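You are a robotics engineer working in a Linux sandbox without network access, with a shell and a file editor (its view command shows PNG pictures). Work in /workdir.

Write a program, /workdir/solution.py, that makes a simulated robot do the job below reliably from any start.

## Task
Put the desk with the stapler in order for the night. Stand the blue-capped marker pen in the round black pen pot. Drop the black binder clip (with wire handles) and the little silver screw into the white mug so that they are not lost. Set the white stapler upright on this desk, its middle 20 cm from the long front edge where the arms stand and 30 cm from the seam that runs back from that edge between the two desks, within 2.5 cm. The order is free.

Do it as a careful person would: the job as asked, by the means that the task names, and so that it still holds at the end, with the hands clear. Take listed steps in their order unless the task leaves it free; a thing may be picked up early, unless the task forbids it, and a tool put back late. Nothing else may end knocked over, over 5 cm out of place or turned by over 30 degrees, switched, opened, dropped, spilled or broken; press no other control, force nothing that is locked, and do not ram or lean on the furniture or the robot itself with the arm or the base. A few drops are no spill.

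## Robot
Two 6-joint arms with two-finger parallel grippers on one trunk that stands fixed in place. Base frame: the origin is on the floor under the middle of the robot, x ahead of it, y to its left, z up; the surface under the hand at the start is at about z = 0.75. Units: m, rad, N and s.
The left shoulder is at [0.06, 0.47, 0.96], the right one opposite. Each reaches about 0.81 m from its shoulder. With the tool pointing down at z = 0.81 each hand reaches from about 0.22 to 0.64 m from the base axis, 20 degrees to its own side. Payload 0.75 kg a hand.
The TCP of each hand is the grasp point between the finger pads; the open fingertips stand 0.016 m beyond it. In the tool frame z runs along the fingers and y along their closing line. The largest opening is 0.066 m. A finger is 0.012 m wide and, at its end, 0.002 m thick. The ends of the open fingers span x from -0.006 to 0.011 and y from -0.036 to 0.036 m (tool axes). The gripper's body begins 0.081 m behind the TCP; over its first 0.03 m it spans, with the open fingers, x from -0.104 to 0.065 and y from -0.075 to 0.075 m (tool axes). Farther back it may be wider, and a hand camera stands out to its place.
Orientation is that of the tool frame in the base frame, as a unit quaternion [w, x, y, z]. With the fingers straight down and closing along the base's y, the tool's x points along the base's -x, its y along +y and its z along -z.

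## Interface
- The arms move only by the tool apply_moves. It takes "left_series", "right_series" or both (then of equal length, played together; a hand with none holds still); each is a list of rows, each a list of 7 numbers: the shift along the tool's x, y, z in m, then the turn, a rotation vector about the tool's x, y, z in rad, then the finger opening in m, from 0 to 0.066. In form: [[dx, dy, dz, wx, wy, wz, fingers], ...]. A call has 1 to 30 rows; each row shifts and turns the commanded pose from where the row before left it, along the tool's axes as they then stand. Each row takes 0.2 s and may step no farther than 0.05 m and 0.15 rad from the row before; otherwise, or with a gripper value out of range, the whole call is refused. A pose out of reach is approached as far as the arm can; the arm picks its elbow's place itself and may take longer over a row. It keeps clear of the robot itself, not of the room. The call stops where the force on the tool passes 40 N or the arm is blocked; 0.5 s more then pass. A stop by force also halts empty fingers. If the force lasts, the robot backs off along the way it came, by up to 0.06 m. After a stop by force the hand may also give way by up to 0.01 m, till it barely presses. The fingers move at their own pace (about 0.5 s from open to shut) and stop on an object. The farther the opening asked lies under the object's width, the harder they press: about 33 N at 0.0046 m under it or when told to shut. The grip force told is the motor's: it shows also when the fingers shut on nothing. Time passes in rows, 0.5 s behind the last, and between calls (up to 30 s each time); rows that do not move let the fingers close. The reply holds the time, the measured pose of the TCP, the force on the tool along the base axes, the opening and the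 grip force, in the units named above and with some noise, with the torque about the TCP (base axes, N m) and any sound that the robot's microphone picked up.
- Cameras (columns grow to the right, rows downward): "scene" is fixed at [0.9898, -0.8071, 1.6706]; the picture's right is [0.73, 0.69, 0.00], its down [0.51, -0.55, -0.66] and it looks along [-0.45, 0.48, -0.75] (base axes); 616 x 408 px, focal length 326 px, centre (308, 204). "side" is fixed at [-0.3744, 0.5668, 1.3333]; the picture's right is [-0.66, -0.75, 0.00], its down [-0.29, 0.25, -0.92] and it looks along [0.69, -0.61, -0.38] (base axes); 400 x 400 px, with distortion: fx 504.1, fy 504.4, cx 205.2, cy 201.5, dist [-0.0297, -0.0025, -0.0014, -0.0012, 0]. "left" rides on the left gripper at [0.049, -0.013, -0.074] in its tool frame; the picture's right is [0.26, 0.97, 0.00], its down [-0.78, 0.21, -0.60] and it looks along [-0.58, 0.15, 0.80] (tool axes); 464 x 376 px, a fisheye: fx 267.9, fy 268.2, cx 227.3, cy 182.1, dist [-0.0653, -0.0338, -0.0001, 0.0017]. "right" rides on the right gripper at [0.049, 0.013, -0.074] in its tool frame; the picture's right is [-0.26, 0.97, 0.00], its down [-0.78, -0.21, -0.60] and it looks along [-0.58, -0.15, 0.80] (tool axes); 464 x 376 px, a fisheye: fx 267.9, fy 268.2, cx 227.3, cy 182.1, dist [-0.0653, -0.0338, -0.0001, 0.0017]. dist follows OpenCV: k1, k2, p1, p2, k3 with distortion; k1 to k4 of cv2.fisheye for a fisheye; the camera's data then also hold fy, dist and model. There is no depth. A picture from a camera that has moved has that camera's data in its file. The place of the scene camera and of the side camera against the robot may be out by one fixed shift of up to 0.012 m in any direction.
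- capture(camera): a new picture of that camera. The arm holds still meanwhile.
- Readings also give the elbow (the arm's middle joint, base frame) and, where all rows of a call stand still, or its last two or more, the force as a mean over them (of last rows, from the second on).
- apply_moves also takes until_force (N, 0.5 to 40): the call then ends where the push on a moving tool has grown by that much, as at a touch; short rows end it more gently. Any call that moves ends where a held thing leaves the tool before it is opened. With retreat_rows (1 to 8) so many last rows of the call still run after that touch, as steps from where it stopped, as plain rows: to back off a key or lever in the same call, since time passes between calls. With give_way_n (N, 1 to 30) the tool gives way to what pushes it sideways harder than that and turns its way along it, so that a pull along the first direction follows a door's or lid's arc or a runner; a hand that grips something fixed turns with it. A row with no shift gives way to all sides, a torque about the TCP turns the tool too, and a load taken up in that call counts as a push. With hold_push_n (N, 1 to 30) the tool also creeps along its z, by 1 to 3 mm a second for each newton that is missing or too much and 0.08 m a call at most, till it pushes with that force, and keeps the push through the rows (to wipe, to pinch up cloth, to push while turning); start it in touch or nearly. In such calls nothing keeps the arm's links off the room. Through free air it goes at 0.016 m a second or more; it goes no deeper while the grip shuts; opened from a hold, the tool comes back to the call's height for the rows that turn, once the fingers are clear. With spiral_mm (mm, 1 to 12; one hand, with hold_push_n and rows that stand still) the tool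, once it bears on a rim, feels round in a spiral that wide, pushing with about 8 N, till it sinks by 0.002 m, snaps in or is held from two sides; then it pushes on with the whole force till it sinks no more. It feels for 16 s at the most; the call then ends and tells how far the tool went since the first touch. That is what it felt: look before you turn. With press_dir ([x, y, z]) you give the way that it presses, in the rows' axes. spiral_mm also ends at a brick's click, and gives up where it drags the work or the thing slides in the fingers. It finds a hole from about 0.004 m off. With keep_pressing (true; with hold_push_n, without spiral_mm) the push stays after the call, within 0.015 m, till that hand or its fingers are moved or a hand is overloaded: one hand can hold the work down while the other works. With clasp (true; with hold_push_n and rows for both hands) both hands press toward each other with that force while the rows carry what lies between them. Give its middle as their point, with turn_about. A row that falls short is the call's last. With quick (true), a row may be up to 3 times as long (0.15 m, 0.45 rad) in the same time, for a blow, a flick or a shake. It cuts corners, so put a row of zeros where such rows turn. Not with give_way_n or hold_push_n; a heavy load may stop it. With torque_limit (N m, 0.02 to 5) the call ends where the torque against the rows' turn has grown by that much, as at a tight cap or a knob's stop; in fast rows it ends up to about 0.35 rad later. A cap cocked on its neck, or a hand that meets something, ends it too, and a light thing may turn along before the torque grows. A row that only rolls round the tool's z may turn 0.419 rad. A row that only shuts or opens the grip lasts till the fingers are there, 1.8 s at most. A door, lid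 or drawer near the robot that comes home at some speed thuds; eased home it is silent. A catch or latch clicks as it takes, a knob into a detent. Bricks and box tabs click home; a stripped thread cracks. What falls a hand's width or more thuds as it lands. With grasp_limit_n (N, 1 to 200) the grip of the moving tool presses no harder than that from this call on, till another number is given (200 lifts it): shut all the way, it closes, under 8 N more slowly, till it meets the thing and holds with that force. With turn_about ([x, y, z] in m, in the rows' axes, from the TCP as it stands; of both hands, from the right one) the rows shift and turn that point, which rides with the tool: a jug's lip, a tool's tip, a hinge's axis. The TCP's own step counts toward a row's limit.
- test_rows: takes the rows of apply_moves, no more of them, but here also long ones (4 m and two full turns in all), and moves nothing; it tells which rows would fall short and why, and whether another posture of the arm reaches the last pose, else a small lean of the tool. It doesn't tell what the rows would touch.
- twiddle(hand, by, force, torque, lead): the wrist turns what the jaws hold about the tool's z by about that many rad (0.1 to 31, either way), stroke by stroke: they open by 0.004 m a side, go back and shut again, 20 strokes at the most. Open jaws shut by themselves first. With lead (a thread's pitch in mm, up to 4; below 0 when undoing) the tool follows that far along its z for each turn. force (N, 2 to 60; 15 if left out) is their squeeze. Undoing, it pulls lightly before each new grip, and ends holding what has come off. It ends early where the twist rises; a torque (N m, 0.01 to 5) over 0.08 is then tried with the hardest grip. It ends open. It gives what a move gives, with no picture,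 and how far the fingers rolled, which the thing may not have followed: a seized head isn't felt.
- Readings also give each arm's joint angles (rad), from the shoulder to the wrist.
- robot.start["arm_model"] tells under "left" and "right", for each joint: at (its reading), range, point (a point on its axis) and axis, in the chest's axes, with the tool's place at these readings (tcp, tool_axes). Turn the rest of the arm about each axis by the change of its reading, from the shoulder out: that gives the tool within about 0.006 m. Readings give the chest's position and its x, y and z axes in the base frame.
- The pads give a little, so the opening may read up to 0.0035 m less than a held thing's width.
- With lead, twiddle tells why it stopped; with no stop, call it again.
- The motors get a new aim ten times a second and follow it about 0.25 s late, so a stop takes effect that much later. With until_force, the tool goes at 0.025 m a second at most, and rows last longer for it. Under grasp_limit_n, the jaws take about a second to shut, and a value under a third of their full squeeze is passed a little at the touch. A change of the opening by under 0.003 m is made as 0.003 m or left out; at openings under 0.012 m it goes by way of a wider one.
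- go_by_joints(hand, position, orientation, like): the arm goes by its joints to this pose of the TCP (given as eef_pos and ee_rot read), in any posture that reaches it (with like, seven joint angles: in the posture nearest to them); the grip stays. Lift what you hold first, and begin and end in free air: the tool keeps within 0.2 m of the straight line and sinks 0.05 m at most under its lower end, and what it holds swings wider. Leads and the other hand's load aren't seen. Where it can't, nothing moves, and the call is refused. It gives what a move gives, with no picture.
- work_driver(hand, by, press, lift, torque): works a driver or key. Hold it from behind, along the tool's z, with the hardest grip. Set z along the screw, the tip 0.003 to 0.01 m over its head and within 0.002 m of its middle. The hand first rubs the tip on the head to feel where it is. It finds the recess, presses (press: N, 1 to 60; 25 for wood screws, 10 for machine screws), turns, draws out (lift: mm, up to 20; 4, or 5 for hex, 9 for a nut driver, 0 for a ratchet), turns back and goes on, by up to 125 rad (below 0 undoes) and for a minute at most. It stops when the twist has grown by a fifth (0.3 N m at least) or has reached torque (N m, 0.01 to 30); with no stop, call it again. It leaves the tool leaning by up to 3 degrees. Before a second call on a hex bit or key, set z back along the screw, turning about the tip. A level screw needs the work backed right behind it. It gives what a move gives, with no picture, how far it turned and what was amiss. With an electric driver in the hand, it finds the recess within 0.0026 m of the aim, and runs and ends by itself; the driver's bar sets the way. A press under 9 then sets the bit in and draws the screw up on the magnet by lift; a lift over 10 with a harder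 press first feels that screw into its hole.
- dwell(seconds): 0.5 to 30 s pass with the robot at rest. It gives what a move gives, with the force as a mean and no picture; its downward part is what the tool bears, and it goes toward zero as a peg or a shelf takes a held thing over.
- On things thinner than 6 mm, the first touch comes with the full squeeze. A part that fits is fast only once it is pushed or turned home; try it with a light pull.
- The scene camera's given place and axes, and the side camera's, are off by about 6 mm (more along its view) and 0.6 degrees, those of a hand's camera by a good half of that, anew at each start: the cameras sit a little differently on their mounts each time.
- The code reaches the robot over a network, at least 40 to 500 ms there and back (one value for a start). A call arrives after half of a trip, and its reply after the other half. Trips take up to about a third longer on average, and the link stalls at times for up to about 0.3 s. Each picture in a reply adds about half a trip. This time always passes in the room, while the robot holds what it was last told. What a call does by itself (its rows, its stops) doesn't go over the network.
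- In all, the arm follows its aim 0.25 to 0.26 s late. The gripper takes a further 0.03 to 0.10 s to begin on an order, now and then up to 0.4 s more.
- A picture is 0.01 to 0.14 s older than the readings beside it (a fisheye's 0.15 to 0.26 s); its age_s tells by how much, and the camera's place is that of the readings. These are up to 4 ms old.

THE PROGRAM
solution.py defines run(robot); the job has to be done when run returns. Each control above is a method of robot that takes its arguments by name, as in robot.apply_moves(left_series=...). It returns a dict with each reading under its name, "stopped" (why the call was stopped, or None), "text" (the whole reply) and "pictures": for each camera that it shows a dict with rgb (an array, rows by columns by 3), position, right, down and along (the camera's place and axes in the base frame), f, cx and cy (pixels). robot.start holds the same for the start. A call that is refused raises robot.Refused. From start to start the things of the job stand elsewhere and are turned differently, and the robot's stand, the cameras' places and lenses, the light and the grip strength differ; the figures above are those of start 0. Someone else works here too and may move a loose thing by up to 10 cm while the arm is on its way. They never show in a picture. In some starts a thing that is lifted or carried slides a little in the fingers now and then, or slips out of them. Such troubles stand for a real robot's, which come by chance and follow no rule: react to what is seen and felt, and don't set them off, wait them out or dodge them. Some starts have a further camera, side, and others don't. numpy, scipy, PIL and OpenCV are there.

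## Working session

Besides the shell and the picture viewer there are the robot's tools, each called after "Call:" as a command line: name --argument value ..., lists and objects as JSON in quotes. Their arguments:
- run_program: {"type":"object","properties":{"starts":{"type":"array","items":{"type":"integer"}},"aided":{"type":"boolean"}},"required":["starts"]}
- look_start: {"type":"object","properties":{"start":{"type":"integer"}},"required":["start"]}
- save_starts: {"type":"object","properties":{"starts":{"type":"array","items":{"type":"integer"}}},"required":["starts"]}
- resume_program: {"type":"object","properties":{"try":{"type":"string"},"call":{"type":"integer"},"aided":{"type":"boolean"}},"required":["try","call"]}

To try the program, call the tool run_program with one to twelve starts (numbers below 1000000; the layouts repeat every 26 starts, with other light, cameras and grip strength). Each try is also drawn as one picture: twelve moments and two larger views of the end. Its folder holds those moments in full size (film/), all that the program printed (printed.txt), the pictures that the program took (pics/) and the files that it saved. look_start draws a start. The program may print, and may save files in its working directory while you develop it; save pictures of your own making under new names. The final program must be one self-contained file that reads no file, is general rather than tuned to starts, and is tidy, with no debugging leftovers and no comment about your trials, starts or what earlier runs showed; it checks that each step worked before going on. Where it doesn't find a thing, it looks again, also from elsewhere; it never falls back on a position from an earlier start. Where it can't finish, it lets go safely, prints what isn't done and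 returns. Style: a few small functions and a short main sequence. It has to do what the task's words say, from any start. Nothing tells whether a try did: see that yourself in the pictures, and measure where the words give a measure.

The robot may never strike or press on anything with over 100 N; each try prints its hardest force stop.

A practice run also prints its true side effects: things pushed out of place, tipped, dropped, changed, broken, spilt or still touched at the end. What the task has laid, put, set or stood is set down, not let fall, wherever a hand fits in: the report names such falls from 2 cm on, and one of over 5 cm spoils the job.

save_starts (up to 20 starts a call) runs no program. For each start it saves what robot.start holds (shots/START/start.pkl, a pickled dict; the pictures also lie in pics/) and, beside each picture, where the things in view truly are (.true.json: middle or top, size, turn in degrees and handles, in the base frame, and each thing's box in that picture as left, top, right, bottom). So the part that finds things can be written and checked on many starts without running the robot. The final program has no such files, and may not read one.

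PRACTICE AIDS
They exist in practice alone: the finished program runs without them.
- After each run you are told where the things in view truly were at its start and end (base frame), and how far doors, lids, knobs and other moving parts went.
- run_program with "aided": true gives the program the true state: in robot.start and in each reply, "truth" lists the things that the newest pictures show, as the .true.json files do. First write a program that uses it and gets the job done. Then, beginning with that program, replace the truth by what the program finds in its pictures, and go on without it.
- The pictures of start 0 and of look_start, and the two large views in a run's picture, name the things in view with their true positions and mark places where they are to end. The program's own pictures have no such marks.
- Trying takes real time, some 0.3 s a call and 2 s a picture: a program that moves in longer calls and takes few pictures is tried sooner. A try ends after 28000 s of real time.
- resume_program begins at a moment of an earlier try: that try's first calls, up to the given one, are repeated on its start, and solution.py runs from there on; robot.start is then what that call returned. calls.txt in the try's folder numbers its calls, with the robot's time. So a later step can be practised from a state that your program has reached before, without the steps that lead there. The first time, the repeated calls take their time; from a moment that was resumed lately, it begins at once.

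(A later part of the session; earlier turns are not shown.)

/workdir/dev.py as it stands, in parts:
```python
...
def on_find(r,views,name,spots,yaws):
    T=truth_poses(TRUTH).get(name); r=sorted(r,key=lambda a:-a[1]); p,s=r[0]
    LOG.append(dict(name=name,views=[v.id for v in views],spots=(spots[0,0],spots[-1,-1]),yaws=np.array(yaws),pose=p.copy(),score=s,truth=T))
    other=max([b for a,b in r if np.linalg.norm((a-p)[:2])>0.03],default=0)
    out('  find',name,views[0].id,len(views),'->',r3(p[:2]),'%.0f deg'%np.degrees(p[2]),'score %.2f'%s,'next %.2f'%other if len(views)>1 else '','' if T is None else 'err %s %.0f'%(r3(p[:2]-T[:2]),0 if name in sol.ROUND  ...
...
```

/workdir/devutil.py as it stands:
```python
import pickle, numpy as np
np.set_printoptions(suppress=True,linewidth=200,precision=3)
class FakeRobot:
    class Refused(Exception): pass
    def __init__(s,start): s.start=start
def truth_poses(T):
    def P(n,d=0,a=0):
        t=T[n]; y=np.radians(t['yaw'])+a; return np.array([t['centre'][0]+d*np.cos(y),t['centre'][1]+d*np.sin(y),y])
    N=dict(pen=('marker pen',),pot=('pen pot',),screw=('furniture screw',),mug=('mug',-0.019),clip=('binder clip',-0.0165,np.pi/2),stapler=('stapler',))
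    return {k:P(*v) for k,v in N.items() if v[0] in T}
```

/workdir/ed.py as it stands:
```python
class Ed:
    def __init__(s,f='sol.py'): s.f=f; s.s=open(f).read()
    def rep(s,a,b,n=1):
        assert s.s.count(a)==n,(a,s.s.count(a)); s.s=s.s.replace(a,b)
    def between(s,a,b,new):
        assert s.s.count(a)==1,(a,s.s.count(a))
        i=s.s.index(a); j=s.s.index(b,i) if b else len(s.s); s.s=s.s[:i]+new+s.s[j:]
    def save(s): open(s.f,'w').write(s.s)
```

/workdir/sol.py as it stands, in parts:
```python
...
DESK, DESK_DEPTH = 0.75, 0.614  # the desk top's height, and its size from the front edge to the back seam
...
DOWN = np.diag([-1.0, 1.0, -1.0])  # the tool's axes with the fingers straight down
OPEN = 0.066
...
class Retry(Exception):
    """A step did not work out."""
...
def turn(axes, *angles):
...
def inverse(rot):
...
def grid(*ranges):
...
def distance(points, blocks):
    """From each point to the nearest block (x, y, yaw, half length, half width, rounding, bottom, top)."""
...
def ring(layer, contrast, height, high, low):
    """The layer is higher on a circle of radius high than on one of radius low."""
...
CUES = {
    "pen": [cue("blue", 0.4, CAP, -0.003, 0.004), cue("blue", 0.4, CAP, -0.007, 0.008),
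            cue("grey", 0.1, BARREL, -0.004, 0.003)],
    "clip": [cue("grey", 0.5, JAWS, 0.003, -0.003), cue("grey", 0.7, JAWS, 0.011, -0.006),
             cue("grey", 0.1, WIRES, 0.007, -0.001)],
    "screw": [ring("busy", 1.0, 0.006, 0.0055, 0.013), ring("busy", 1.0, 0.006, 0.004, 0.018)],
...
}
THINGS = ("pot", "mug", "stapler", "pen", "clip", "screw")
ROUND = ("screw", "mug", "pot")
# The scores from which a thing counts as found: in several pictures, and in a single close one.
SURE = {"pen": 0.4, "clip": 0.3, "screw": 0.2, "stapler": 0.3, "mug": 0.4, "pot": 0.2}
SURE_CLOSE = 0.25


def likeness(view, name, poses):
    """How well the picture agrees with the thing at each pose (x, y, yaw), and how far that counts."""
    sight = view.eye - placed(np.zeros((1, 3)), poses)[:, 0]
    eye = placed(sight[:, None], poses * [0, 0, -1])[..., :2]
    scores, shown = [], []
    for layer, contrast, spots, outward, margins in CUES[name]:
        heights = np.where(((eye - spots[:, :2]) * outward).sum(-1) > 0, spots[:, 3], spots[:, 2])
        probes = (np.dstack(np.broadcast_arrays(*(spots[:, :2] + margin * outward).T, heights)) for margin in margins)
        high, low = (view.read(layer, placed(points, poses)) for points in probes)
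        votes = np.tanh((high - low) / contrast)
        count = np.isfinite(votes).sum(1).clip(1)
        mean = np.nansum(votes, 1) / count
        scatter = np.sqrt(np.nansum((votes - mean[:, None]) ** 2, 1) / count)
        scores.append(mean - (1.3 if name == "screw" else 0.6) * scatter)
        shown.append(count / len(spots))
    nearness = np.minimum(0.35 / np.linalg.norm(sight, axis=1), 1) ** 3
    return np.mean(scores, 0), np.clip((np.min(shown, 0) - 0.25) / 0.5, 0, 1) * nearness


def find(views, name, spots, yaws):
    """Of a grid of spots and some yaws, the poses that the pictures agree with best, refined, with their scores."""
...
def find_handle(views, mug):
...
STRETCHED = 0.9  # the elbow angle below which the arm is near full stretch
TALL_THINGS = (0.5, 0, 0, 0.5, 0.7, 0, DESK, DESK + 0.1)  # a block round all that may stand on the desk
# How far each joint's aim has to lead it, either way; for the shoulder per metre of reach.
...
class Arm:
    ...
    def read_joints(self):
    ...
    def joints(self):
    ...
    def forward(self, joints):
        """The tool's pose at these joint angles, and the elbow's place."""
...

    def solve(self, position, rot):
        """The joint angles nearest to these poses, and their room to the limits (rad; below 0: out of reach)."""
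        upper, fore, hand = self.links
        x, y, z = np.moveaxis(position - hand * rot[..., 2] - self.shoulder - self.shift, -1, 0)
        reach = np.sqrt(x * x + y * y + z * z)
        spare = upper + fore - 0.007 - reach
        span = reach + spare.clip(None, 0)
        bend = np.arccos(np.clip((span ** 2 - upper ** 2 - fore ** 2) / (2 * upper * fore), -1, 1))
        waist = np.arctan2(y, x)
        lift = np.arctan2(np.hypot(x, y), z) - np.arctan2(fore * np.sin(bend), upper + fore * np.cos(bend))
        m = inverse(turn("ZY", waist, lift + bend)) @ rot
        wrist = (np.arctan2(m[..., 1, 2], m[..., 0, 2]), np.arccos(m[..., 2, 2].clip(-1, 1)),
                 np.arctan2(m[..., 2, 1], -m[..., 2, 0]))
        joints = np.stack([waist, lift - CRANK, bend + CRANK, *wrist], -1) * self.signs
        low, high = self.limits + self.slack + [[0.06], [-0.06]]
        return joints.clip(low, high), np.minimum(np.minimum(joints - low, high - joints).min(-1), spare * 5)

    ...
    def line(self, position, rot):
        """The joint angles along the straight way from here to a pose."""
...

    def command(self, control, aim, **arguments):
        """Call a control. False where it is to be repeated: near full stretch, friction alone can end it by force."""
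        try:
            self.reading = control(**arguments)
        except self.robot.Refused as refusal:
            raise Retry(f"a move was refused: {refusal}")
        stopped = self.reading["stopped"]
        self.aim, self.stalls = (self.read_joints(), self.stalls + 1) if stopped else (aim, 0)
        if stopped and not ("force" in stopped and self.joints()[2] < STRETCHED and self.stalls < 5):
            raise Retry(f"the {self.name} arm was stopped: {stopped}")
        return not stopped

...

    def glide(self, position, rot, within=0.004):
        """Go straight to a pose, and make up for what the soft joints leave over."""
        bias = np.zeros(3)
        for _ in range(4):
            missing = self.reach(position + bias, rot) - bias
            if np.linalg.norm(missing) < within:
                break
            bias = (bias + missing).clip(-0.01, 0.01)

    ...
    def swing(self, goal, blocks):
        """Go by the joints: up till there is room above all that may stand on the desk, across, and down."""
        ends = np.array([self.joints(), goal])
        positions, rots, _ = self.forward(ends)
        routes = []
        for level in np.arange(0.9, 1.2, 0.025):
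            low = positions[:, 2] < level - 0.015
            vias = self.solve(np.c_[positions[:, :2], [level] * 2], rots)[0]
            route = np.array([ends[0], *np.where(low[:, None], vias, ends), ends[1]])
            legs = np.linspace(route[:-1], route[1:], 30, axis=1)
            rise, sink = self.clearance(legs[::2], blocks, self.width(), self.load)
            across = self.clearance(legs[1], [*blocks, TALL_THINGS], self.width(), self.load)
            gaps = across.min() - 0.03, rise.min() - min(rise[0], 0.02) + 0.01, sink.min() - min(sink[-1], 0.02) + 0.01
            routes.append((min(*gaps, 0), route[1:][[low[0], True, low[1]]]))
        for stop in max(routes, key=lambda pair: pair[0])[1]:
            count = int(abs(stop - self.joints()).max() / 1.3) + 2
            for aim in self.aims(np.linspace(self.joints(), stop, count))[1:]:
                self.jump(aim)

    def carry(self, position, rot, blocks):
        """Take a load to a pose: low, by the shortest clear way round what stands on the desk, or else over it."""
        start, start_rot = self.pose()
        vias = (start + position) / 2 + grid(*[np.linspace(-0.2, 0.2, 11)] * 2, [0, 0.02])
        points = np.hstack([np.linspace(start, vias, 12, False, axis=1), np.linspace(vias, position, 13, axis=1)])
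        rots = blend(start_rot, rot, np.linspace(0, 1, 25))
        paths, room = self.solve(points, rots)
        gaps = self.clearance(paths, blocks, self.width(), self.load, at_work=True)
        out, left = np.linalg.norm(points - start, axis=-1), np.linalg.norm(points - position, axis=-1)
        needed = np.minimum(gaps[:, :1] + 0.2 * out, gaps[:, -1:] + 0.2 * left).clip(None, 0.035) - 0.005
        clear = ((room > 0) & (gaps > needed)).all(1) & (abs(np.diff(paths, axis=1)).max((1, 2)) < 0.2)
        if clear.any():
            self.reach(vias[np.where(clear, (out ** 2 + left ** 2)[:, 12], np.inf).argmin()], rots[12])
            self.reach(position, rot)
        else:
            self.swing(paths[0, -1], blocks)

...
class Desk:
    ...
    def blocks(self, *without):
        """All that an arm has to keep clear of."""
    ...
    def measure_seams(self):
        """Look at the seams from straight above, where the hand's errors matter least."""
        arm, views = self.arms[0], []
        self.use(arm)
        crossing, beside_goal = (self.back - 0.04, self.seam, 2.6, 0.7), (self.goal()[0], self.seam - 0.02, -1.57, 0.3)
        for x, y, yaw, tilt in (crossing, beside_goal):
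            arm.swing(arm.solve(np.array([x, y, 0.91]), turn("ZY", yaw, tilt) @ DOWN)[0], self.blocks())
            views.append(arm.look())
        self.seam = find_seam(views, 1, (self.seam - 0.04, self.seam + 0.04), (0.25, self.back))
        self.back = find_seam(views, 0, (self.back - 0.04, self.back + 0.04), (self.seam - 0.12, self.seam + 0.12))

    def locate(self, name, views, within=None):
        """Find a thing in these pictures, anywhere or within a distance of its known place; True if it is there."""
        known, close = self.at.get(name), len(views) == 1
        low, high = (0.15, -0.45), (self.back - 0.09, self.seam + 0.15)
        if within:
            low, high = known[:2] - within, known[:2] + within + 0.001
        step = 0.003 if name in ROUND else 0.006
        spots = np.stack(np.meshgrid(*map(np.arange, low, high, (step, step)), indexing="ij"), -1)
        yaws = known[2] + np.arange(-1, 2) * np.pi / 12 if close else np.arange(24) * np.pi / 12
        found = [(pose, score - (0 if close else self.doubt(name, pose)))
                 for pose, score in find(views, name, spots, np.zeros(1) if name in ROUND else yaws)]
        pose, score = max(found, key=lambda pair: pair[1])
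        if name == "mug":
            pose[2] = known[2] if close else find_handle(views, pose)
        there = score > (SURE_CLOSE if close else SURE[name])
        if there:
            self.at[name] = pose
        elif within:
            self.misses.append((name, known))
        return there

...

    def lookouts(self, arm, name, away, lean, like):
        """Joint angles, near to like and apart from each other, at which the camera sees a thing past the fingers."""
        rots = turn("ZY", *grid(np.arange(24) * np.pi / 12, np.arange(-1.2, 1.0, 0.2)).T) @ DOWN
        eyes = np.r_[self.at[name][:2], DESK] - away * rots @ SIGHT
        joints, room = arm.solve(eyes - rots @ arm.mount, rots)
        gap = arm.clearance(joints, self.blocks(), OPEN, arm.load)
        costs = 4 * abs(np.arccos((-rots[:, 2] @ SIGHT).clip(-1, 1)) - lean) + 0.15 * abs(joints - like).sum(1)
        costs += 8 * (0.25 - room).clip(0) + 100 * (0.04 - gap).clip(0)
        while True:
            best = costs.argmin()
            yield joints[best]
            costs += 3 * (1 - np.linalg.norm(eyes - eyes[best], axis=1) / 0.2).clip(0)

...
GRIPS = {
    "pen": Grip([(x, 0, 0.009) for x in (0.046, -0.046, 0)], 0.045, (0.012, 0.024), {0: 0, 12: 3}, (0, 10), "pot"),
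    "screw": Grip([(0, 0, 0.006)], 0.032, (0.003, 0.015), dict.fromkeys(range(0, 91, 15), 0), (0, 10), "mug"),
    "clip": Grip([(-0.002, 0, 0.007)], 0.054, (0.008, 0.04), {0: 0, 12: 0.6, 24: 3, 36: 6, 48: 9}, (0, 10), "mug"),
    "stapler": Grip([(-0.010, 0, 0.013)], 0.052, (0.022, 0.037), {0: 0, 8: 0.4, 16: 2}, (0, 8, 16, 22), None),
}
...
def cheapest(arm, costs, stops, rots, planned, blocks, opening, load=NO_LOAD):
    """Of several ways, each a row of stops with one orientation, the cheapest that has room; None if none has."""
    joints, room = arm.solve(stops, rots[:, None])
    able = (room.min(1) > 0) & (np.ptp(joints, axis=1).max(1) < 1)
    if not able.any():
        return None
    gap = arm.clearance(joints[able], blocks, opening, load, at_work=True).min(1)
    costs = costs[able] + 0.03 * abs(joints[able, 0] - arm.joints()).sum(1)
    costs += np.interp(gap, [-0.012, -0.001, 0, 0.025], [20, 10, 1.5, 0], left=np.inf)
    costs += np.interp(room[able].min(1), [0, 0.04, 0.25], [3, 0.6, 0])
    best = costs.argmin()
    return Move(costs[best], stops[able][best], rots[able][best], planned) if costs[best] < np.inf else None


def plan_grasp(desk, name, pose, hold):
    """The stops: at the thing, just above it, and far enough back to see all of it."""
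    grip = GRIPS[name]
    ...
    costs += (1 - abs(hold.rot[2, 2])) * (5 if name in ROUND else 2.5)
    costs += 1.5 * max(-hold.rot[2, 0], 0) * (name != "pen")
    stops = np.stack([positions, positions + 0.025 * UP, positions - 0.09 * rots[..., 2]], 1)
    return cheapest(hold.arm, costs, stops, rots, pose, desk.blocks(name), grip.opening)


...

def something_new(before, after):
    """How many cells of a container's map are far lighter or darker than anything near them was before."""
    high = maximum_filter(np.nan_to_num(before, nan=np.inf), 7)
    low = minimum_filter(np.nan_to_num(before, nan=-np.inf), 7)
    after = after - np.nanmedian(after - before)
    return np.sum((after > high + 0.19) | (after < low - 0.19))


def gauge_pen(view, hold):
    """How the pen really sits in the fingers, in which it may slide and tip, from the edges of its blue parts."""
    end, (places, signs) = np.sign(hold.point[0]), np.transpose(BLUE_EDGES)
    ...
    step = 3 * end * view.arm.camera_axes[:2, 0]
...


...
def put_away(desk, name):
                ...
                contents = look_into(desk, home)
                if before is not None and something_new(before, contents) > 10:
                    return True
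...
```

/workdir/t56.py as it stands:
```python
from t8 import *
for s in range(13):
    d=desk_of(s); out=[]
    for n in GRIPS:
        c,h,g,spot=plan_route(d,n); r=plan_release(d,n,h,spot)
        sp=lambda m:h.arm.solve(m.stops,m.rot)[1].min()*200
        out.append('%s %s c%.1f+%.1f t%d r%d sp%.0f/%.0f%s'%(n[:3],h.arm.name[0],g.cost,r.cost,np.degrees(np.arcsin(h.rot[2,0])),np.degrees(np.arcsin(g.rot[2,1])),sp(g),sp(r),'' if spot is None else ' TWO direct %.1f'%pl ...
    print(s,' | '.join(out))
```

```bash
cd /workdir && cat > e13.py <<'E'
from ed import Ed
e=Ed()
# cues
e.rep('''THINGS = ("pot", "mug", "stapler", "pen", "clip", "screw")
ROUND = ("screw", "mug", "pot")
# The scores from which a thing counts as found: in several pictures, and in a single close one.
SURE = {"pen": 0.4, "clip": 0.3, "screw": 0.2, "stapler": 0.3, "mug": 0.4, "pot": 0.2}
SURE_CLOSE = 0.25
''','''CUES["far screw"] = [*CUES["screw"], ring("grey", 0.04, 0.002, 0.016, 0.007)]  # its shadow tells it from a speck
THINGS = ("pot", "mug", "stapler", "pen", "clip", "screw")
ROUND = ("screw", "far screw", "mug", "pot")
# The scores from which a thing counts as found in several pictures, and from which nothing else looks like it.
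SURE = {"pen": 0.4, "clip": 0.3, "screw": 0.2, "stapler": 0.3, "mug": 0.4, "pot": 0.2}
UNMISTAKABLE = 0.62
''')
e.rep('(1.3 if name == "screw" else 0.6)','(1.3 if "screw" in name else 0.6)')
e.between('''        found = [(pose, score - (0 if close''','''    def lookouts(''','''        shape = "far screw" if name == "screw" and not close else name
        found = [(pose, score - (0 if close else self.doubt(name, pose, score)))
                 for pose, score in find(views, shape, spots, np.zeros(1) if name in ROUND else yaws)]
        pose, score = max(found, key=lambda pair: pair[1])
        if name == "mug":
            pose[2] = known[2] if close else find_handle(views, pose)
        there = score > (0.12 + 10 * np.linalg.norm((pose - known)[:2]) if close else SURE[name])
        if there:
            self.at[name] = pose
        elif within:
            self.misses.append((name, known))
        return there

    def doubt(self, name, pose, score):
        """What speaks against a find: something else stands or looks alike there, or it was sought there in vain."""
        taken = distance(np.r_[pose[:2], DESK + 0.005], self.blocks(name)) < 0.005
        alike = pose[0] > self.back - 0.12 or abs(pose[1] - self.seam) < 0.012
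        in_vain = sum(missed == name and np.linalg.norm((place - pose)[:2]) < 0.03 for missed, place in self.misses)
        return (taken + 0.3 * alike) * (name in GRIPS) + 0.15 * in_vain * (score < UNMISTAKABLE)

''')
# moves
e.between('''    def command(self''','''    def glide(''','''    def arrived(self, reply, aim):
        """Take in a move's reply. False where it is to be repeated: near full stretch, friction alone can stop it."""
        self.reading, stopped = reply, reply["stopped"]
        self.aim, self.stalls = (self.read_joints(), self.stalls + 1) if stopped else (aim, 0)
        if stopped and not ("force" in stopped and self.joints()[2] < STRETCHED and self.stalls < 5):
            raise Retry(f"the {self.name} arm was stopped: {stopped}")
        return not stopped

    def trace(self, aims):
        """Move through these aims, one row from each to the next; whether the arm arrived."""
        positions, rots, _ = self.forward(np.array(aims))
        shifts = np.einsum("nij,ni->nj", rots[:-1], np.diff(positions, axis=0))
        turns = Rotation.from_matrix(inverse(rots[:-1]) @ rots[1:]).as_rotvec()
        rows = np.c_[shifts, turns, [self.fingers] * len(turns)].round(7).tolist()
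        try:
            return self.arrived(self.robot.apply_moves(**{self.name + "_series": rows}), aims[-1])
        except self.robot.Refused as refusal:
            raise Retry(f"a move was refused: {refusal}")

    def grip(self, opening):
        self.fingers = min(opening, OPEN)
        while not self.trace([self.aim] * 4):
            pass

    def reach(self, position, rot):
        """Go straight to a pose; what is still missing."""
        while True:
            aims = self.aims(self.line(position, rot))
            if self.trace(np.insert(aims, range(1, len(aims)), (aims[:-1] + aims[1:]) / 2, 0)):
                return position - self.pose()[0]

    def jump(self, aim):
        """Go by the joints to where they read like this; where that is refused or stopped, go on in slow rows."""
        position, rot, _ = self.forward(aim)
        orientation = np.roll(Rotation.from_matrix(rot).as_quat(), 1)
        with suppress(self.robot.Refused):
            reply = self.robot.go_by_joints(hand=self.name, position=(position - self.shift).tolist(),
                                            orientation=orientation.tolist(), like=np.insert(aim, 2, 0).tolist())
            if self.arrived(reply, aim):
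                return
        while not self.trace(np.linspace(self.aim, aim, 31)):
            pass

''')
e.rep('def solve(self, position, rot):','def solve(self, position, rot, reserve=0.007):')
e.rep('spare = upper + fore - 0.007 - reach','spare = upper + fore - reserve - reach')
e.rep('[level] * 2], rots)[0]','[level] * 2], rots, reserve=0.03)[0]')
e.rep('* 2, [0, 0.02])','* 2, [0, 0.02, 0.05])')
# comparison
e.between('def something_new(','def gauge_pen(','''def something_new(before, after):
    """How many cells of a container's map are far lighter or darker than before, with the maps best aligned."""
    high = maximum_filter(np.nan_to_num(before, nan=np.inf), 5) + 0.19
    low = minimum_filter(np.nan_to_num(before, nan=-np.inf), 5) - 0.19
    after = after - np.nanmedian(after - before)
    shifted = np.array([np.roll(after, shift, (0, 1)) for shift in grid(*[range(-8, 9, 2)] * 2)])
    return ((shifted > high) | (shifted < low)).sum((1, 2)).min()


''')
e.rep('something_new(before, contents) > 10:','something_new(before, contents) > (25 if name == "screw" else 150):')
e.save()
E
python e13.py && python -c "import sol" && awk 'length>120' sol.py; grep -n "command\|SURE_CLOSE" sol.py; sed -i "s/T=truth_poses(TRUTH).get(name);/name=name.split()[-1]; T=truth_poses(TRUTH).get(name);/" dev.py; grep -n "PICKED stapler" -B60 runs/022_start14/trace.txt | grep "look\|PLAN" | head; grep -n "PUT_AWAY clip" -A2 runs/022_start14/trace.txt
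```

```text
576:PUT_AWAY clip True
577-    #293 t362 go_by l n1 d(0,0,0) p (572,208,988) F (19,-7,-0) w 66.0  
578-  swung to (575,208,994)
```

Call:
run_program --starts '[14,15,40,41]' --aided true

```text
start 14: the program ran to its end; ended at 537 s after 410 calls; force stops 12, the hardest at 40 N; side effects: none; picture: runs/023_start14/film.png
truly, at the start (base frame, m): marker pen middle [0.288, -0.04, 0.759], turned 149.0 degrees; pen pot middle [0.637, -0.041, 0.799], turned 166.0 degrees; furniture screw middle [0.337, 0.093, 0.756], turned -28.0 degrees; mug middle [0.547, 0.254, 0.797], turned -7.0 degrees; binder clip middle [0.59, 0.154, 0.758], turned -125.0 degrees; stapler middle [0.666, 0.103, 0.763], turned -81.0 degrees; front right desk top [0.49, -0.2, 0.75], turned -90.0 degrees; stapler arm middle [0.666, 0.102, 0.792], turned to 0.0 degrees (shut 0.0, open 7.0)
truly, at the end (base frame, m): marker pen middle [0.647, -0.039, 0.822], turned 6.0 degrees; pen pot middle [0.637, -0.041, 0.799], turned 166.0 degrees; furniture screw middle [0.542, 0.255, 0.762], turned 30.0 degrees; mug middle [0.547, 0.254, 0.797], turned -7.0 degrees; binder clip middle [0.525, 0.253, 0.769], turned 24.0 degrees; stapler middle [0.409, 0.106, 0.763], turned -135.0 degrees; front right desk top [0.49, -0.2, 0.75], turned -90.0 degrees
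truly, parts that move: stapler arm turns from 0 (shut) to 7 (open) degrees: 0 at the start, 0 to 0 on the way, 0 at the end; staple magazine turns from 0 (shut) to 6 (open) degrees: -0 at the start, -0 to -0 on the way, -0 at the end; ball head thumb screw turns from 0 (shut) to 180 (open) degrees: 0 at the start, 0 to 0 on the way, 0 at the end; ball head camera plate turns from 0 (shut) to 120 (open) degrees: -0 at the start, -0 to -0 on the way, -0 at the end; clamp jaw slides from 0 (shut) to 32 (open) mm: -0 at the start, -0 to -0 on the way, -0 at the end; phone stand cradle turns from 0 (shut) to 50 (open) degrees: 0 at the start, 0 to 0 on the way, 0 at the end
something is in the way above the clip

start 15: the program ran to its end; ended at 494 s after 373 calls; force stops 0; side effects: none; picture: runs/023_start15/film.png
truly, at the start (base frame, m): marker pen middle [0.397, 0.076, 0.759], turned 100.0 degrees; pen pot middle [0.542, -0.146, 0.799], turned -150.0 degrees; furniture screw middle [0.383, 0.254, 0.756], turned -111.0 degrees; mug middle [0.362, 0.387, 0.797], turned -137.0 degrees; binder clip middle [0.524, 0.201, 0.758], turned -79.0 degrees; stapler middle [0.621, 0.129, 0.763], turned -81.0 degrees; front right desk top [0.44, -0.1, 0.75], turned -90.0 degrees; stapler arm middle [0.621, 0.128, 0.792], turned to 0.0 degrees (shut 0.0, open 7.0); staple magazine middle [0.62, 0.131, 0.771], turned to -0.0 degrees (shut 0.0, open 6.0)
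truly, at the end (base frame, m): marker pen middle [0.545, -0.145, 0.822], turned -61.0 degrees; pen pot middle [0.542, -0.146, 0.799], turned -150.0 degrees; furniture screw middle [0.396, 0.409, 0.761], turned -107.0 degrees; mug middle [0.362, 0.387, 0.797], turned -137.0 degrees; binder clip middle [0.38, 0.4, 0.771], turned -50.0 degrees; stapler middle [0.357, 0.2, 0.763], turned -151.0 degrees; front right desk top [0.44, -0.1, 0.75], turned -90.0 degrees
truly, parts that move: stapler arm turns from 0 (shut) to 7 (open) degrees: 0 at the start, 0 to 0 on the way, 0 at the end; staple magazine turns from 0 (shut) to 6 (open) degrees: -0 at the start, -0 to -0 on the way, -0 at the end; ball head thumb screw turns from 0 (shut) to 180 (open) degrees: 0 at the start, 0 to 0 on the way, 0 at the end; phone stand cradle turns from 0 (shut) to 50 (open) degrees: 0 at the start, 0 to 0 on the way, 0 at the end; ball head camera plate turns from 0 (shut) to 120 (open) degrees: -0 at the start, -0 to -0 on the way, -0 at the end; clamp jaw slides from 0 (shut) to 32 (open) mm: -0 at the start, -0 to -0 on the way, -0 at the end
the pen is not where it was

start 40: the program ran to its end; ended at 781 s after 510 calls; force stops 10, the hardest at 40 N; side effects: none; picture: runs/023_start40/film.png
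truly, at the start (base frame, m): marker pen middle [0.288, -0.04, 0.759], turned 149.0 degrees; pen pot middle [0.637, -0.041, 0.799], turned 166.0 degrees; furniture screw middle [0.337, 0.093, 0.756], turned -28.0 degrees; mug middle [0.547, 0.254, 0.797], turned -7.0 degrees; binder clip middle [0.59, 0.154, 0.758], turned -125.0 degrees; stapler middle [0.666, 0.103, 0.763], turned -81.0 degrees; front right desk top [0.49, -0.2, 0.75], turned -90.0 degrees
truly, at the end (base frame, m): marker pen middle [0.644, -0.039, 0.822], turned 6.0 degrees; pen pot middle [0.637, -0.041, 0.799], turned 166.0 degrees; furniture screw middle [0.526, 0.253, 0.761], turned 170.0 degrees; mug middle [0.547, 0.254, 0.797], turned -7.0 degrees; binder clip middle [0.535, 0.27, 0.782], turned 180.0 degrees; stapler middle [0.407, 0.1, 0.763], turned -135.0 degrees; front right desk top [0.49, -0.2, 0.75], turned -90.0 degrees
truly, parts that move: stapler arm turns from 0 (shut) to 7 (open) degrees: 0 at the start, 0 to 0 on the way, 0 at the end; staple magazine turns from 0 (shut) to 6 (open) degrees: -0 at the start, -0 to -0 on the way, -0 at the end; ball head thumb screw turns from 0 (shut) to 180 (open) degrees: 0 at the start, 0 to 0 on the way, 0 at the end; ball head camera plate turns from 0 (shut) to 120 (open) degrees: -0 at the start, -0 to -0 on the way, -0 at the end; clamp jaw slides from 0 (shut) to 32 (open) mm: -0 at the start, -0 to -0 on the way, -0 at the end; phone stand cradle turns from 0 (shut) to 50 (open) degrees: 0 at the start, 0 to 0 on the way, 0 at the end
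the left arm was stopped: stopped (left hand): the held thing left the tool; the commanded pose is now the measured one
the left arm was stopped: stopped (left hand): the held thing left the tool; the commanded pose is now the measured one

start 41: the program ran to its end; ended at 503 s after 376 calls; force stops 0; side effects: none; picture: runs/023_start41/film.png
truly, at the start (base frame, m): marker pen middle [0.397, 0.076, 0.759], turned 100.0 degrees; pen pot middle [0.542, -0.146, 0.799], turned -150.0 degrees; furniture screw middle [0.383, 0.254, 0.756], turned -111.0 degrees; mug middle [0.362, 0.387, 0.797], turned -137.0 degrees; binder clip middle [0.524, 0.201, 0.758], turned -79.0 degrees; stapler middle [0.621, 0.129, 0.763], turned -81.0 degrees; front right desk top [0.44, -0.1, 0.75], turned -90.0 degrees; stapler arm middle [0.621, 0.128, 0.792], turned to 0.0 degrees (shut 0.0, open 7.0); staple magazine middle [0.62, 0.131, 0.771], turned to -0.0 degrees (shut 0.0, open 6.0)
truly, at the end (base frame, m): marker pen middle [0.545, -0.141, 0.822], turned -24.0 degrees; pen pot middle [0.542, -0.146, 0.799], turned -150.0 degrees; mug middle [0.362, 0.387, 0.797], turned -137.0 degrees; binder clip middle [0.376, 0.396, 0.782], turned -48.0 degrees; stapler middle [0.359, 0.203, 0.763], turned -155.0 degrees; front right desk top [0.44, -0.1, 0.75], turned -90.0 degrees; stapler arm middle [0.357, 0.202, 0.792], turned to -0.0 degrees (shut 0.0, open 7.0)
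truly, parts that move: stapler arm turns from 0 (shut) to 7 (open) degrees: 0 at the start, 0 to 0 on the way, -0 at the end; staple magazine turns from 0 (shut) to 6 (open) degrees: -0 at the start, -0 to -0 on the way, -0 at the end; ball head thumb screw turns from 0 (shut) to 180 (open) degrees: 0 at the start, 0 to 0 on the way, 0 at the end; phone stand cradle turns from 0 (shut) to 50 (open) degrees: 0 at the start, 0 to 0 on the way, 0 at the end; ball head camera plate turns from 0 (shut) to 120 (open) degrees: -0 at the start, -0 to -0 on the way, -0 at the end; clamp jaw slides from 0 (shut) to 32 (open) mm: -0 at the start, -0 to -0 on the way, -0 at the end
the pen is not where it was
```

```bash
cd /workdir && for r in 14 15 40 41; do echo == $r; grep -v '^    #' runs/023_start$r/trace.txt | grep -B2 "RETRY" | grep -v "look\|^--\|swung" | cut -c1-110;  grep "PLAN\|  new\|find screw .* 12 " runs/023_start$r/trace.txt | cut -c1-90; done; grep "force on\|PICKED\|PLAN" runs/023_start14/trace.txt | cut -c1-75 | tail -18;  grep "force on\|PICKED\|PLAN\|held thing" runs/023_start40/trace.txt | grep -v RETRY | cut -c1-75 | tail -22
```

```text
== 14
RETRY in swing the left arm was stopped: stopped in row 9 (left hand): the force on the tool passed its limit 
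  glide off (-1,0,-2)
  feel True off (3,-0,54) herr (1)
RETRY in pick something is in the way above the clip
  find screw 0 12 -> (330,91) 0 deg score 0.76 next 0.52 err (-7,-2) 0
  find screw 13 12 -> (333,88) 0 deg score 0.70 next 0.51 err (-4,-5) 0
PLAN pen right cost 0.38 point (-46,0,9) tilt -24 roll 0 (327,-60,770) None
  new 331
PLAN screw left cost 0.07 point (0,0,6) tilt 0 roll 0 (338,88,767) None
  new 59
PLAN clip left cost 2.99 point (-2,0,7) tilt 0 roll 0 (565,165,767) None
PLAN clip left cost 2.42 point (-2,0,7) tilt -8 roll 0 (570,160,768) None
  new 842
PLAN stapler left cost 5.24 point (-10,0,13) tilt -32 roll 22 (655,101,778) None
== 15
  find pen 16 1 -> (394,100) 100 deg score 0.09  err (-3,24) 0
RETRY in pick the pen is not where it was
  find screw 0 12 -> (385,256) 0 deg score 0.83 next 0.51 err (2,2) 0
PLAN pen right cost 0.82 point (-46,0,9) tilt -40 roll 0 (407,31,770) None
  find screw 18 12 -> (385,255) 0 deg score 0.81 next 0.53 err (2,1) 0
PLAN pen right cost 0.48 point (-46,0,9) tilt -24 roll 0 (406,34,770) None
  new 548
PLAN screw left cost 0.05 point (0,0,6) tilt 0 roll 0 (389,251,767) None
  new 99
PLAN clip left cost 0.08 point (-2,0,7) tilt 0 roll 0 (513,201,767) None
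  new 995
PLAN stapler left cost 2.24 point (-10,0,13) tilt 32 roll -8 (617,145,768) None
== 40
RETRY in swing the left arm was stopped: stopped in row 8 (left hand): the force on the tool passed its limit 
  glide off (-1,0,-1)
PICKED screw w 9.2
RETRY in swing the left arm was stopped: stopped (left hand): the held thing left the tool; the commanded pose
RETRY in put_in the left arm was stopped: stopped (left hand): the held thing left the tool; the commanded pos
  glide off (-1,-0,-0)
PICKED clip w 31.4
RETRY in swing the left arm was stopped: stopped (left hand): the held thing left the tool; the commanded pose
RETRY in put_in the left arm was stopped: stopped (left hand): the held thing left the tool; the commanded pos
  find screw 0 12 -> (332,91) 0 deg score 0.81 next 0.51 err (-5,-2) 0
  find screw 13 12 -> (339,94) 0 deg score 0.76 next 0.57 err (2,1) 0
PLAN pen right cost 0.38 point (-46,0,9) tilt -24 roll 0 (326,-61,770) None
  new 419
PLAN screw left cost 0.06 point (0,0,6) tilt 0 roll 0 (343,96,767) None
  new 0
  find screw 37 12 -> (494,114) 0 deg score 0.82 next 0.45 err (3,-1) 0
PLAN screw left cost 0.23 point (0,0,6) tilt 8 roll 0 (488,114,767) None
  new 79
PLAN clip left cost 3.55 point (-2,0,7) tilt -8 roll 10 (581,159,773) None
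  new 0
PLAN clip left cost 2.93 point (-2,0,7) tilt 0 roll -10 (565,166,771) None
  new 1197
PLAN stapler left cost 5.87 point (-10,0,13) tilt -32 roll 22 (657,103,778) None
== 41
  find pen 16 1 -> (375,83) 81 deg score 0.11  err (-22,7) -19
RETRY in pick the pen is not where it was
  find screw 0 12 -> (386,255) 0 deg score 0.80 next 0.50 err (3,1) 0
PLAN pen right cost 0.82 point (-46,0,9) tilt -40 roll 0 (406,32,770) None
  find screw 18 12 -> (385,255) 0 deg score 0.78 next 0.53 err (2,1) 0
PLAN pen right cost 0.47 point (-46,0,9) tilt -24 roll 0 (405,34,770) None
  new 543
PLAN screw left cost 0.05 point (0,0,6) tilt 0 roll 0 (389,252,767) None
  new 218
PLAN clip left cost 0.08 point (-2,0,7) tilt 0 roll 0 (513,200,767) None
  new 1082
PLAN stapler left cost 1.64 point (-10,0,13) tilt 32 roll -0 (615,145,767) None
    #37 t71 apply l n30 d(46,-7,-66) p (745,402,878) F (-8,0,0) w 66.0 stop
RETRY in swing the left arm was stopped: stopped in row 9 (left hand): the 
    #72 t135 go_by l n1 d(0,0,0) p (746,400,910) F (-34,1,-3) w 66.0 stoppe
PLAN pen right cost 0.38 point (-46,0,9) tilt -24 roll 0 (327,-60,770) None
PICKED pen w 15.5
PLAN screw left cost 0.07 point (0,0,6) tilt 0 roll 0 (338,88,767) None
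PICKED screw w 10.5
PLAN clip left cost 2.99 point (-2,0,7) tilt 0 roll 0 (565,165,767) None
    #245 t322 apply l n2 d(2,-4,-18) p (572,163,852) F (-28,18,-2) w 53.9 s
    #247 t324 apply l n2 d(3,-1,-20) p (575,162,857) F (-31,20,-2) w 53.9 s
    #255 t334 go_by l n1 d(0,0,0) p (566,171,937) F (-28,19,-6) w 66.0 stop
    #256 t336 apply l n30 d(-55,-14,-33) p (566,180,922) F (0,1,1) w 66.0 s
    #257 t337 apply l n30 d(-48,-10,-48) p (566,186,912) F (-0,-0,-0) w 66.
PLAN clip left cost 2.42 point (-2,0,7) tilt -8 roll 0 (570,160,768) None
PICKED clip w 31.0
PLAN stapler left cost 5.24 point (-10,0,13) tilt -32 roll 22 (655,101,778)
PICKED stapler w 32.2
    #387 t504 go_by l n1 d(0,0,0) p (643,105,811) F (-19,10,-1) w 32.2 stop
    #35 t76 apply l n30 d(38,-1,-65) p (747,398,880) F (-2,-1,1) w 66.0 sto
    #36 t78 apply l n30 d(43,-3,-68) p (745,399,879) F (-31,0,-2) w 66.0 st
    #37 t80 apply l n30 d(45,-3,-68) p (742,398,875) F (-29,0,-1) w 66.0 st
    #72 t154 go_by l n1 d(0,0,0) p (752,401,902) F (-35,1,-3) w 66.0 stoppe
    #73 t156 apply l n30 d(29,2,-53) p (749,400,884) F (25,-1,2) w 66.0 sto
    #74 t158 apply l n30 d(42,-2,-66) p (747,401,887) F (21,0,4) w 66.0 sto
    #75 t161 apply l n30 d(42,-3,-62) p (744,402,882) F (-15,-0,-2) w 66.0 
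PLAN pen right cost 0.38 point (-46,0,9) tilt -24 roll 0 (326,-61,770) None
PICKED pen w 15.5
PLAN screw left cost 0.06 point (0,0,6) tilt 0 roll 0 (343,96,767) None
PICKED screw w 9.2
    #214 t344 go_by l n1 d(0,0,0) p (398,123,912) F (16,-18,-1) w 0.0 stopp
PLAN screw left cost 0.23 point (0,0,6) tilt 8 roll 0 (488,114,767) None
PICKED screw w 10.9
PLAN clip left cost 3.55 point (-2,0,7) tilt -8 roll 10 (581,159,773) None
PICKED clip w 31.4
    #348 t537 go_by l n1 d(0,0,0) p (562,164,925) F (-11,8,-1) w 0.0 stoppe
PLAN clip left cost 2.93 point (-2,0,7) tilt 0 roll -10 (565,166,771) None
PICKED clip w 32.3
PLAN stapler left cost 5.87 point (-10,0,13) tilt -32 roll 22 (657,103,778)
PICKED stapler w 31.4
    #487 t743 go_by l n1 d(0,0,0) p (650,105,821) F (-10,6,1) w 31.4 stoppe
```

```bash
cd /workdir && cat > e14.py <<'E'
from ed import Ed
e=Ed()
e.between('''    def jump(self''','''    def glide(''','''    def jump(self, aim):
        """Go by the joints to where they read like this; in rows where the robot finds no way by itself."""
        position, rot, _ = self.forward(aim)
        goal = dict(hand=self.name, position=(position - self.shift).tolist(), like=np.insert(aim, 2, 0).tolist(),
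                    orientation=np.roll(Rotation.from_matrix(rot).as_quat(), 1).tolist())
        while True:
            try:
                there = self.arrived(self.robot.go_by_joints(**goal), aim)
            except self.robot.Refused:
                there = self.trace(np.linspace(self.aim, aim, 31))
            if there:
                return

''')
e.rep('''            arm.swing(arm.solve(np.array([x, y, 0.91]), turn("ZY", yaw, tilt) @ DOWN)[0], self.blocks())
''','''            arm.swing(arm.solve(np.array([x, y, 0.91]), turn("ZY", yaw, tilt) @ DOWN, AT_EASE)[0], self.blocks())
''')
e.rep('rots, reserve=0.03)[0]','rots, AT_EASE)[0]')
e.rep('''TALL_THINGS = (''','''AT_EASE = 0.03  # how far short of full stretch the arm moves freely
TALL_THINGS = (''')
e.rep('''    costs += 1.5 * max(-hold.rot[2, 0], 0) * (name != "pen")
''','''    costs += 1.5 * max(-hold.rot[2, 0] - 0.4 * (name == "pen"), 0)
''')
e.rep('[0, 0.04, 0.25], [3, 0.6, 0]','[0, 0.04, 0.25], [5, 0.6, 0]')
e.save()
E
python e14.py && awk 'length>120' sol.py; python t56.py | cut -c1-150; grep -B3 "look 12 " runs/023_start14/trace.txt runs/023_start15/trace.txt | grep swung
```

```text
0 pen r c0.3+1.8 t-24 r0 sp60/52 | scr l c0.1+0.0 t0 r0 sp107/142 | cli r c0.2+2.2 t8 r0 sp59/9 | sta l c2.6+0.0 t24 r0 sp12/61
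1 pen r c0.3+3.7 t24 r0 sp53/49 | scr l c0.1+0.1 t0 r0 sp110/50 | cli l c0.1+0.1 t0 r0 sp72/50 | sta l c3.1+0.1 t-32 r8 sp9/67
2 pen r c0.6+2.8 t-8 r0 sp43/65 | scr l c0.1+0.1 t0 r0 sp95/154 | cli l c1.0+0.2 t32 r0 sp21/144 | sta l c2.6+0.1 t32 r-8 sp14/57
3 pen l c0.4+1.9 t-24 r0 sp77/55 | scr l c0.1+0.1 t0 r0 sp75/131 | cli l c0.6+0.1 t-8 r0 sp32/113 | sta l c1.5+0.1 t24 r0 sp23/80
4 pen l c0.4+2.2 t-24 r0 sp54/32 | scr l c0.3+0.1 t16 r0 sp80/145 | cli l c1.3+0.2 t24 r0 sp29/110 | sta l c1.9+0.1 t32 r0 sp28/56
5 pen r c0.4+1.9 t-24 r0 sp113/65 | scr l c0.1+0.1 t0 r0 sp110/65 | cli l c0.1+0.1 t8 r0 sp48/54 | sta l c2.4+0.1 t32 r-8 sp12/53
6 pen r c0.4+1.8 t-24 r0 sp81/80 | scr l c2.6+0.3 t40 r0 sp138/130 | cli l c0.1+0.1 t0 r0 sp82/142 | sta l c1.3+0.1 t24 r0 sp40/77
7 pen l c0.4+2.2 t-24 r0 sp78/32 | scr l c1.2+0.1 t-16 r0 sp62/121 | cli l c0.1+0.1 t0 r0 sp86/133 | sta l c1.3+0.1 t24 r0 sp23/76
8 pen r c0.2+2.2 t-16 r0 sp59/68 | scr l c0.1+0.1 t0 r0 sp91/140 | cli l c0.5+0.2 t24 r0 sp41/170 | sta l c3.3+0.1 t32 r-7 sp11/48
9 pen r c0.4+1.9 t-24 r0 sp66/62 | scr l c0.1+0.1 t0 r0 sp96/69 | cli l c2.1+0.2 t32 r0 sp22/73 | sta l c4.8+0.1 t32 r-22 sp8/57
10 pen r c1.6+1.6 t-32 r0 sp75/51 | scr l c0.1+0.1 t0 r0 sp74/99 | cli l c1.1+0.2 t32 r0 sp14/105 | sta l c1.3+0.1 t32 r0 sp65/53
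11 pen r c0.4+2.0 t-24 r0 sp117/43 | scr l c0.5+0.2 t24 r0 sp128/52 | cli l c0.3+0.1 t-8 r0 sp59/111 | sta l c2.0+0.0 t24 r0 sp14/71
12 pen l c2.7+2.4 t-24 r-10 sp94/17 | scr l c0.1+0.1 t0 r0 sp96/93 | cli l c0.1+0.1 t0 r0 sp55/100 | sta l c3.4+0.1 t32 r-16 sp15/66
runs/023_start14/trace.txt-  swung to (771,400,908)
runs/023_start15/trace.txt-  swung to (727,504,907)
```

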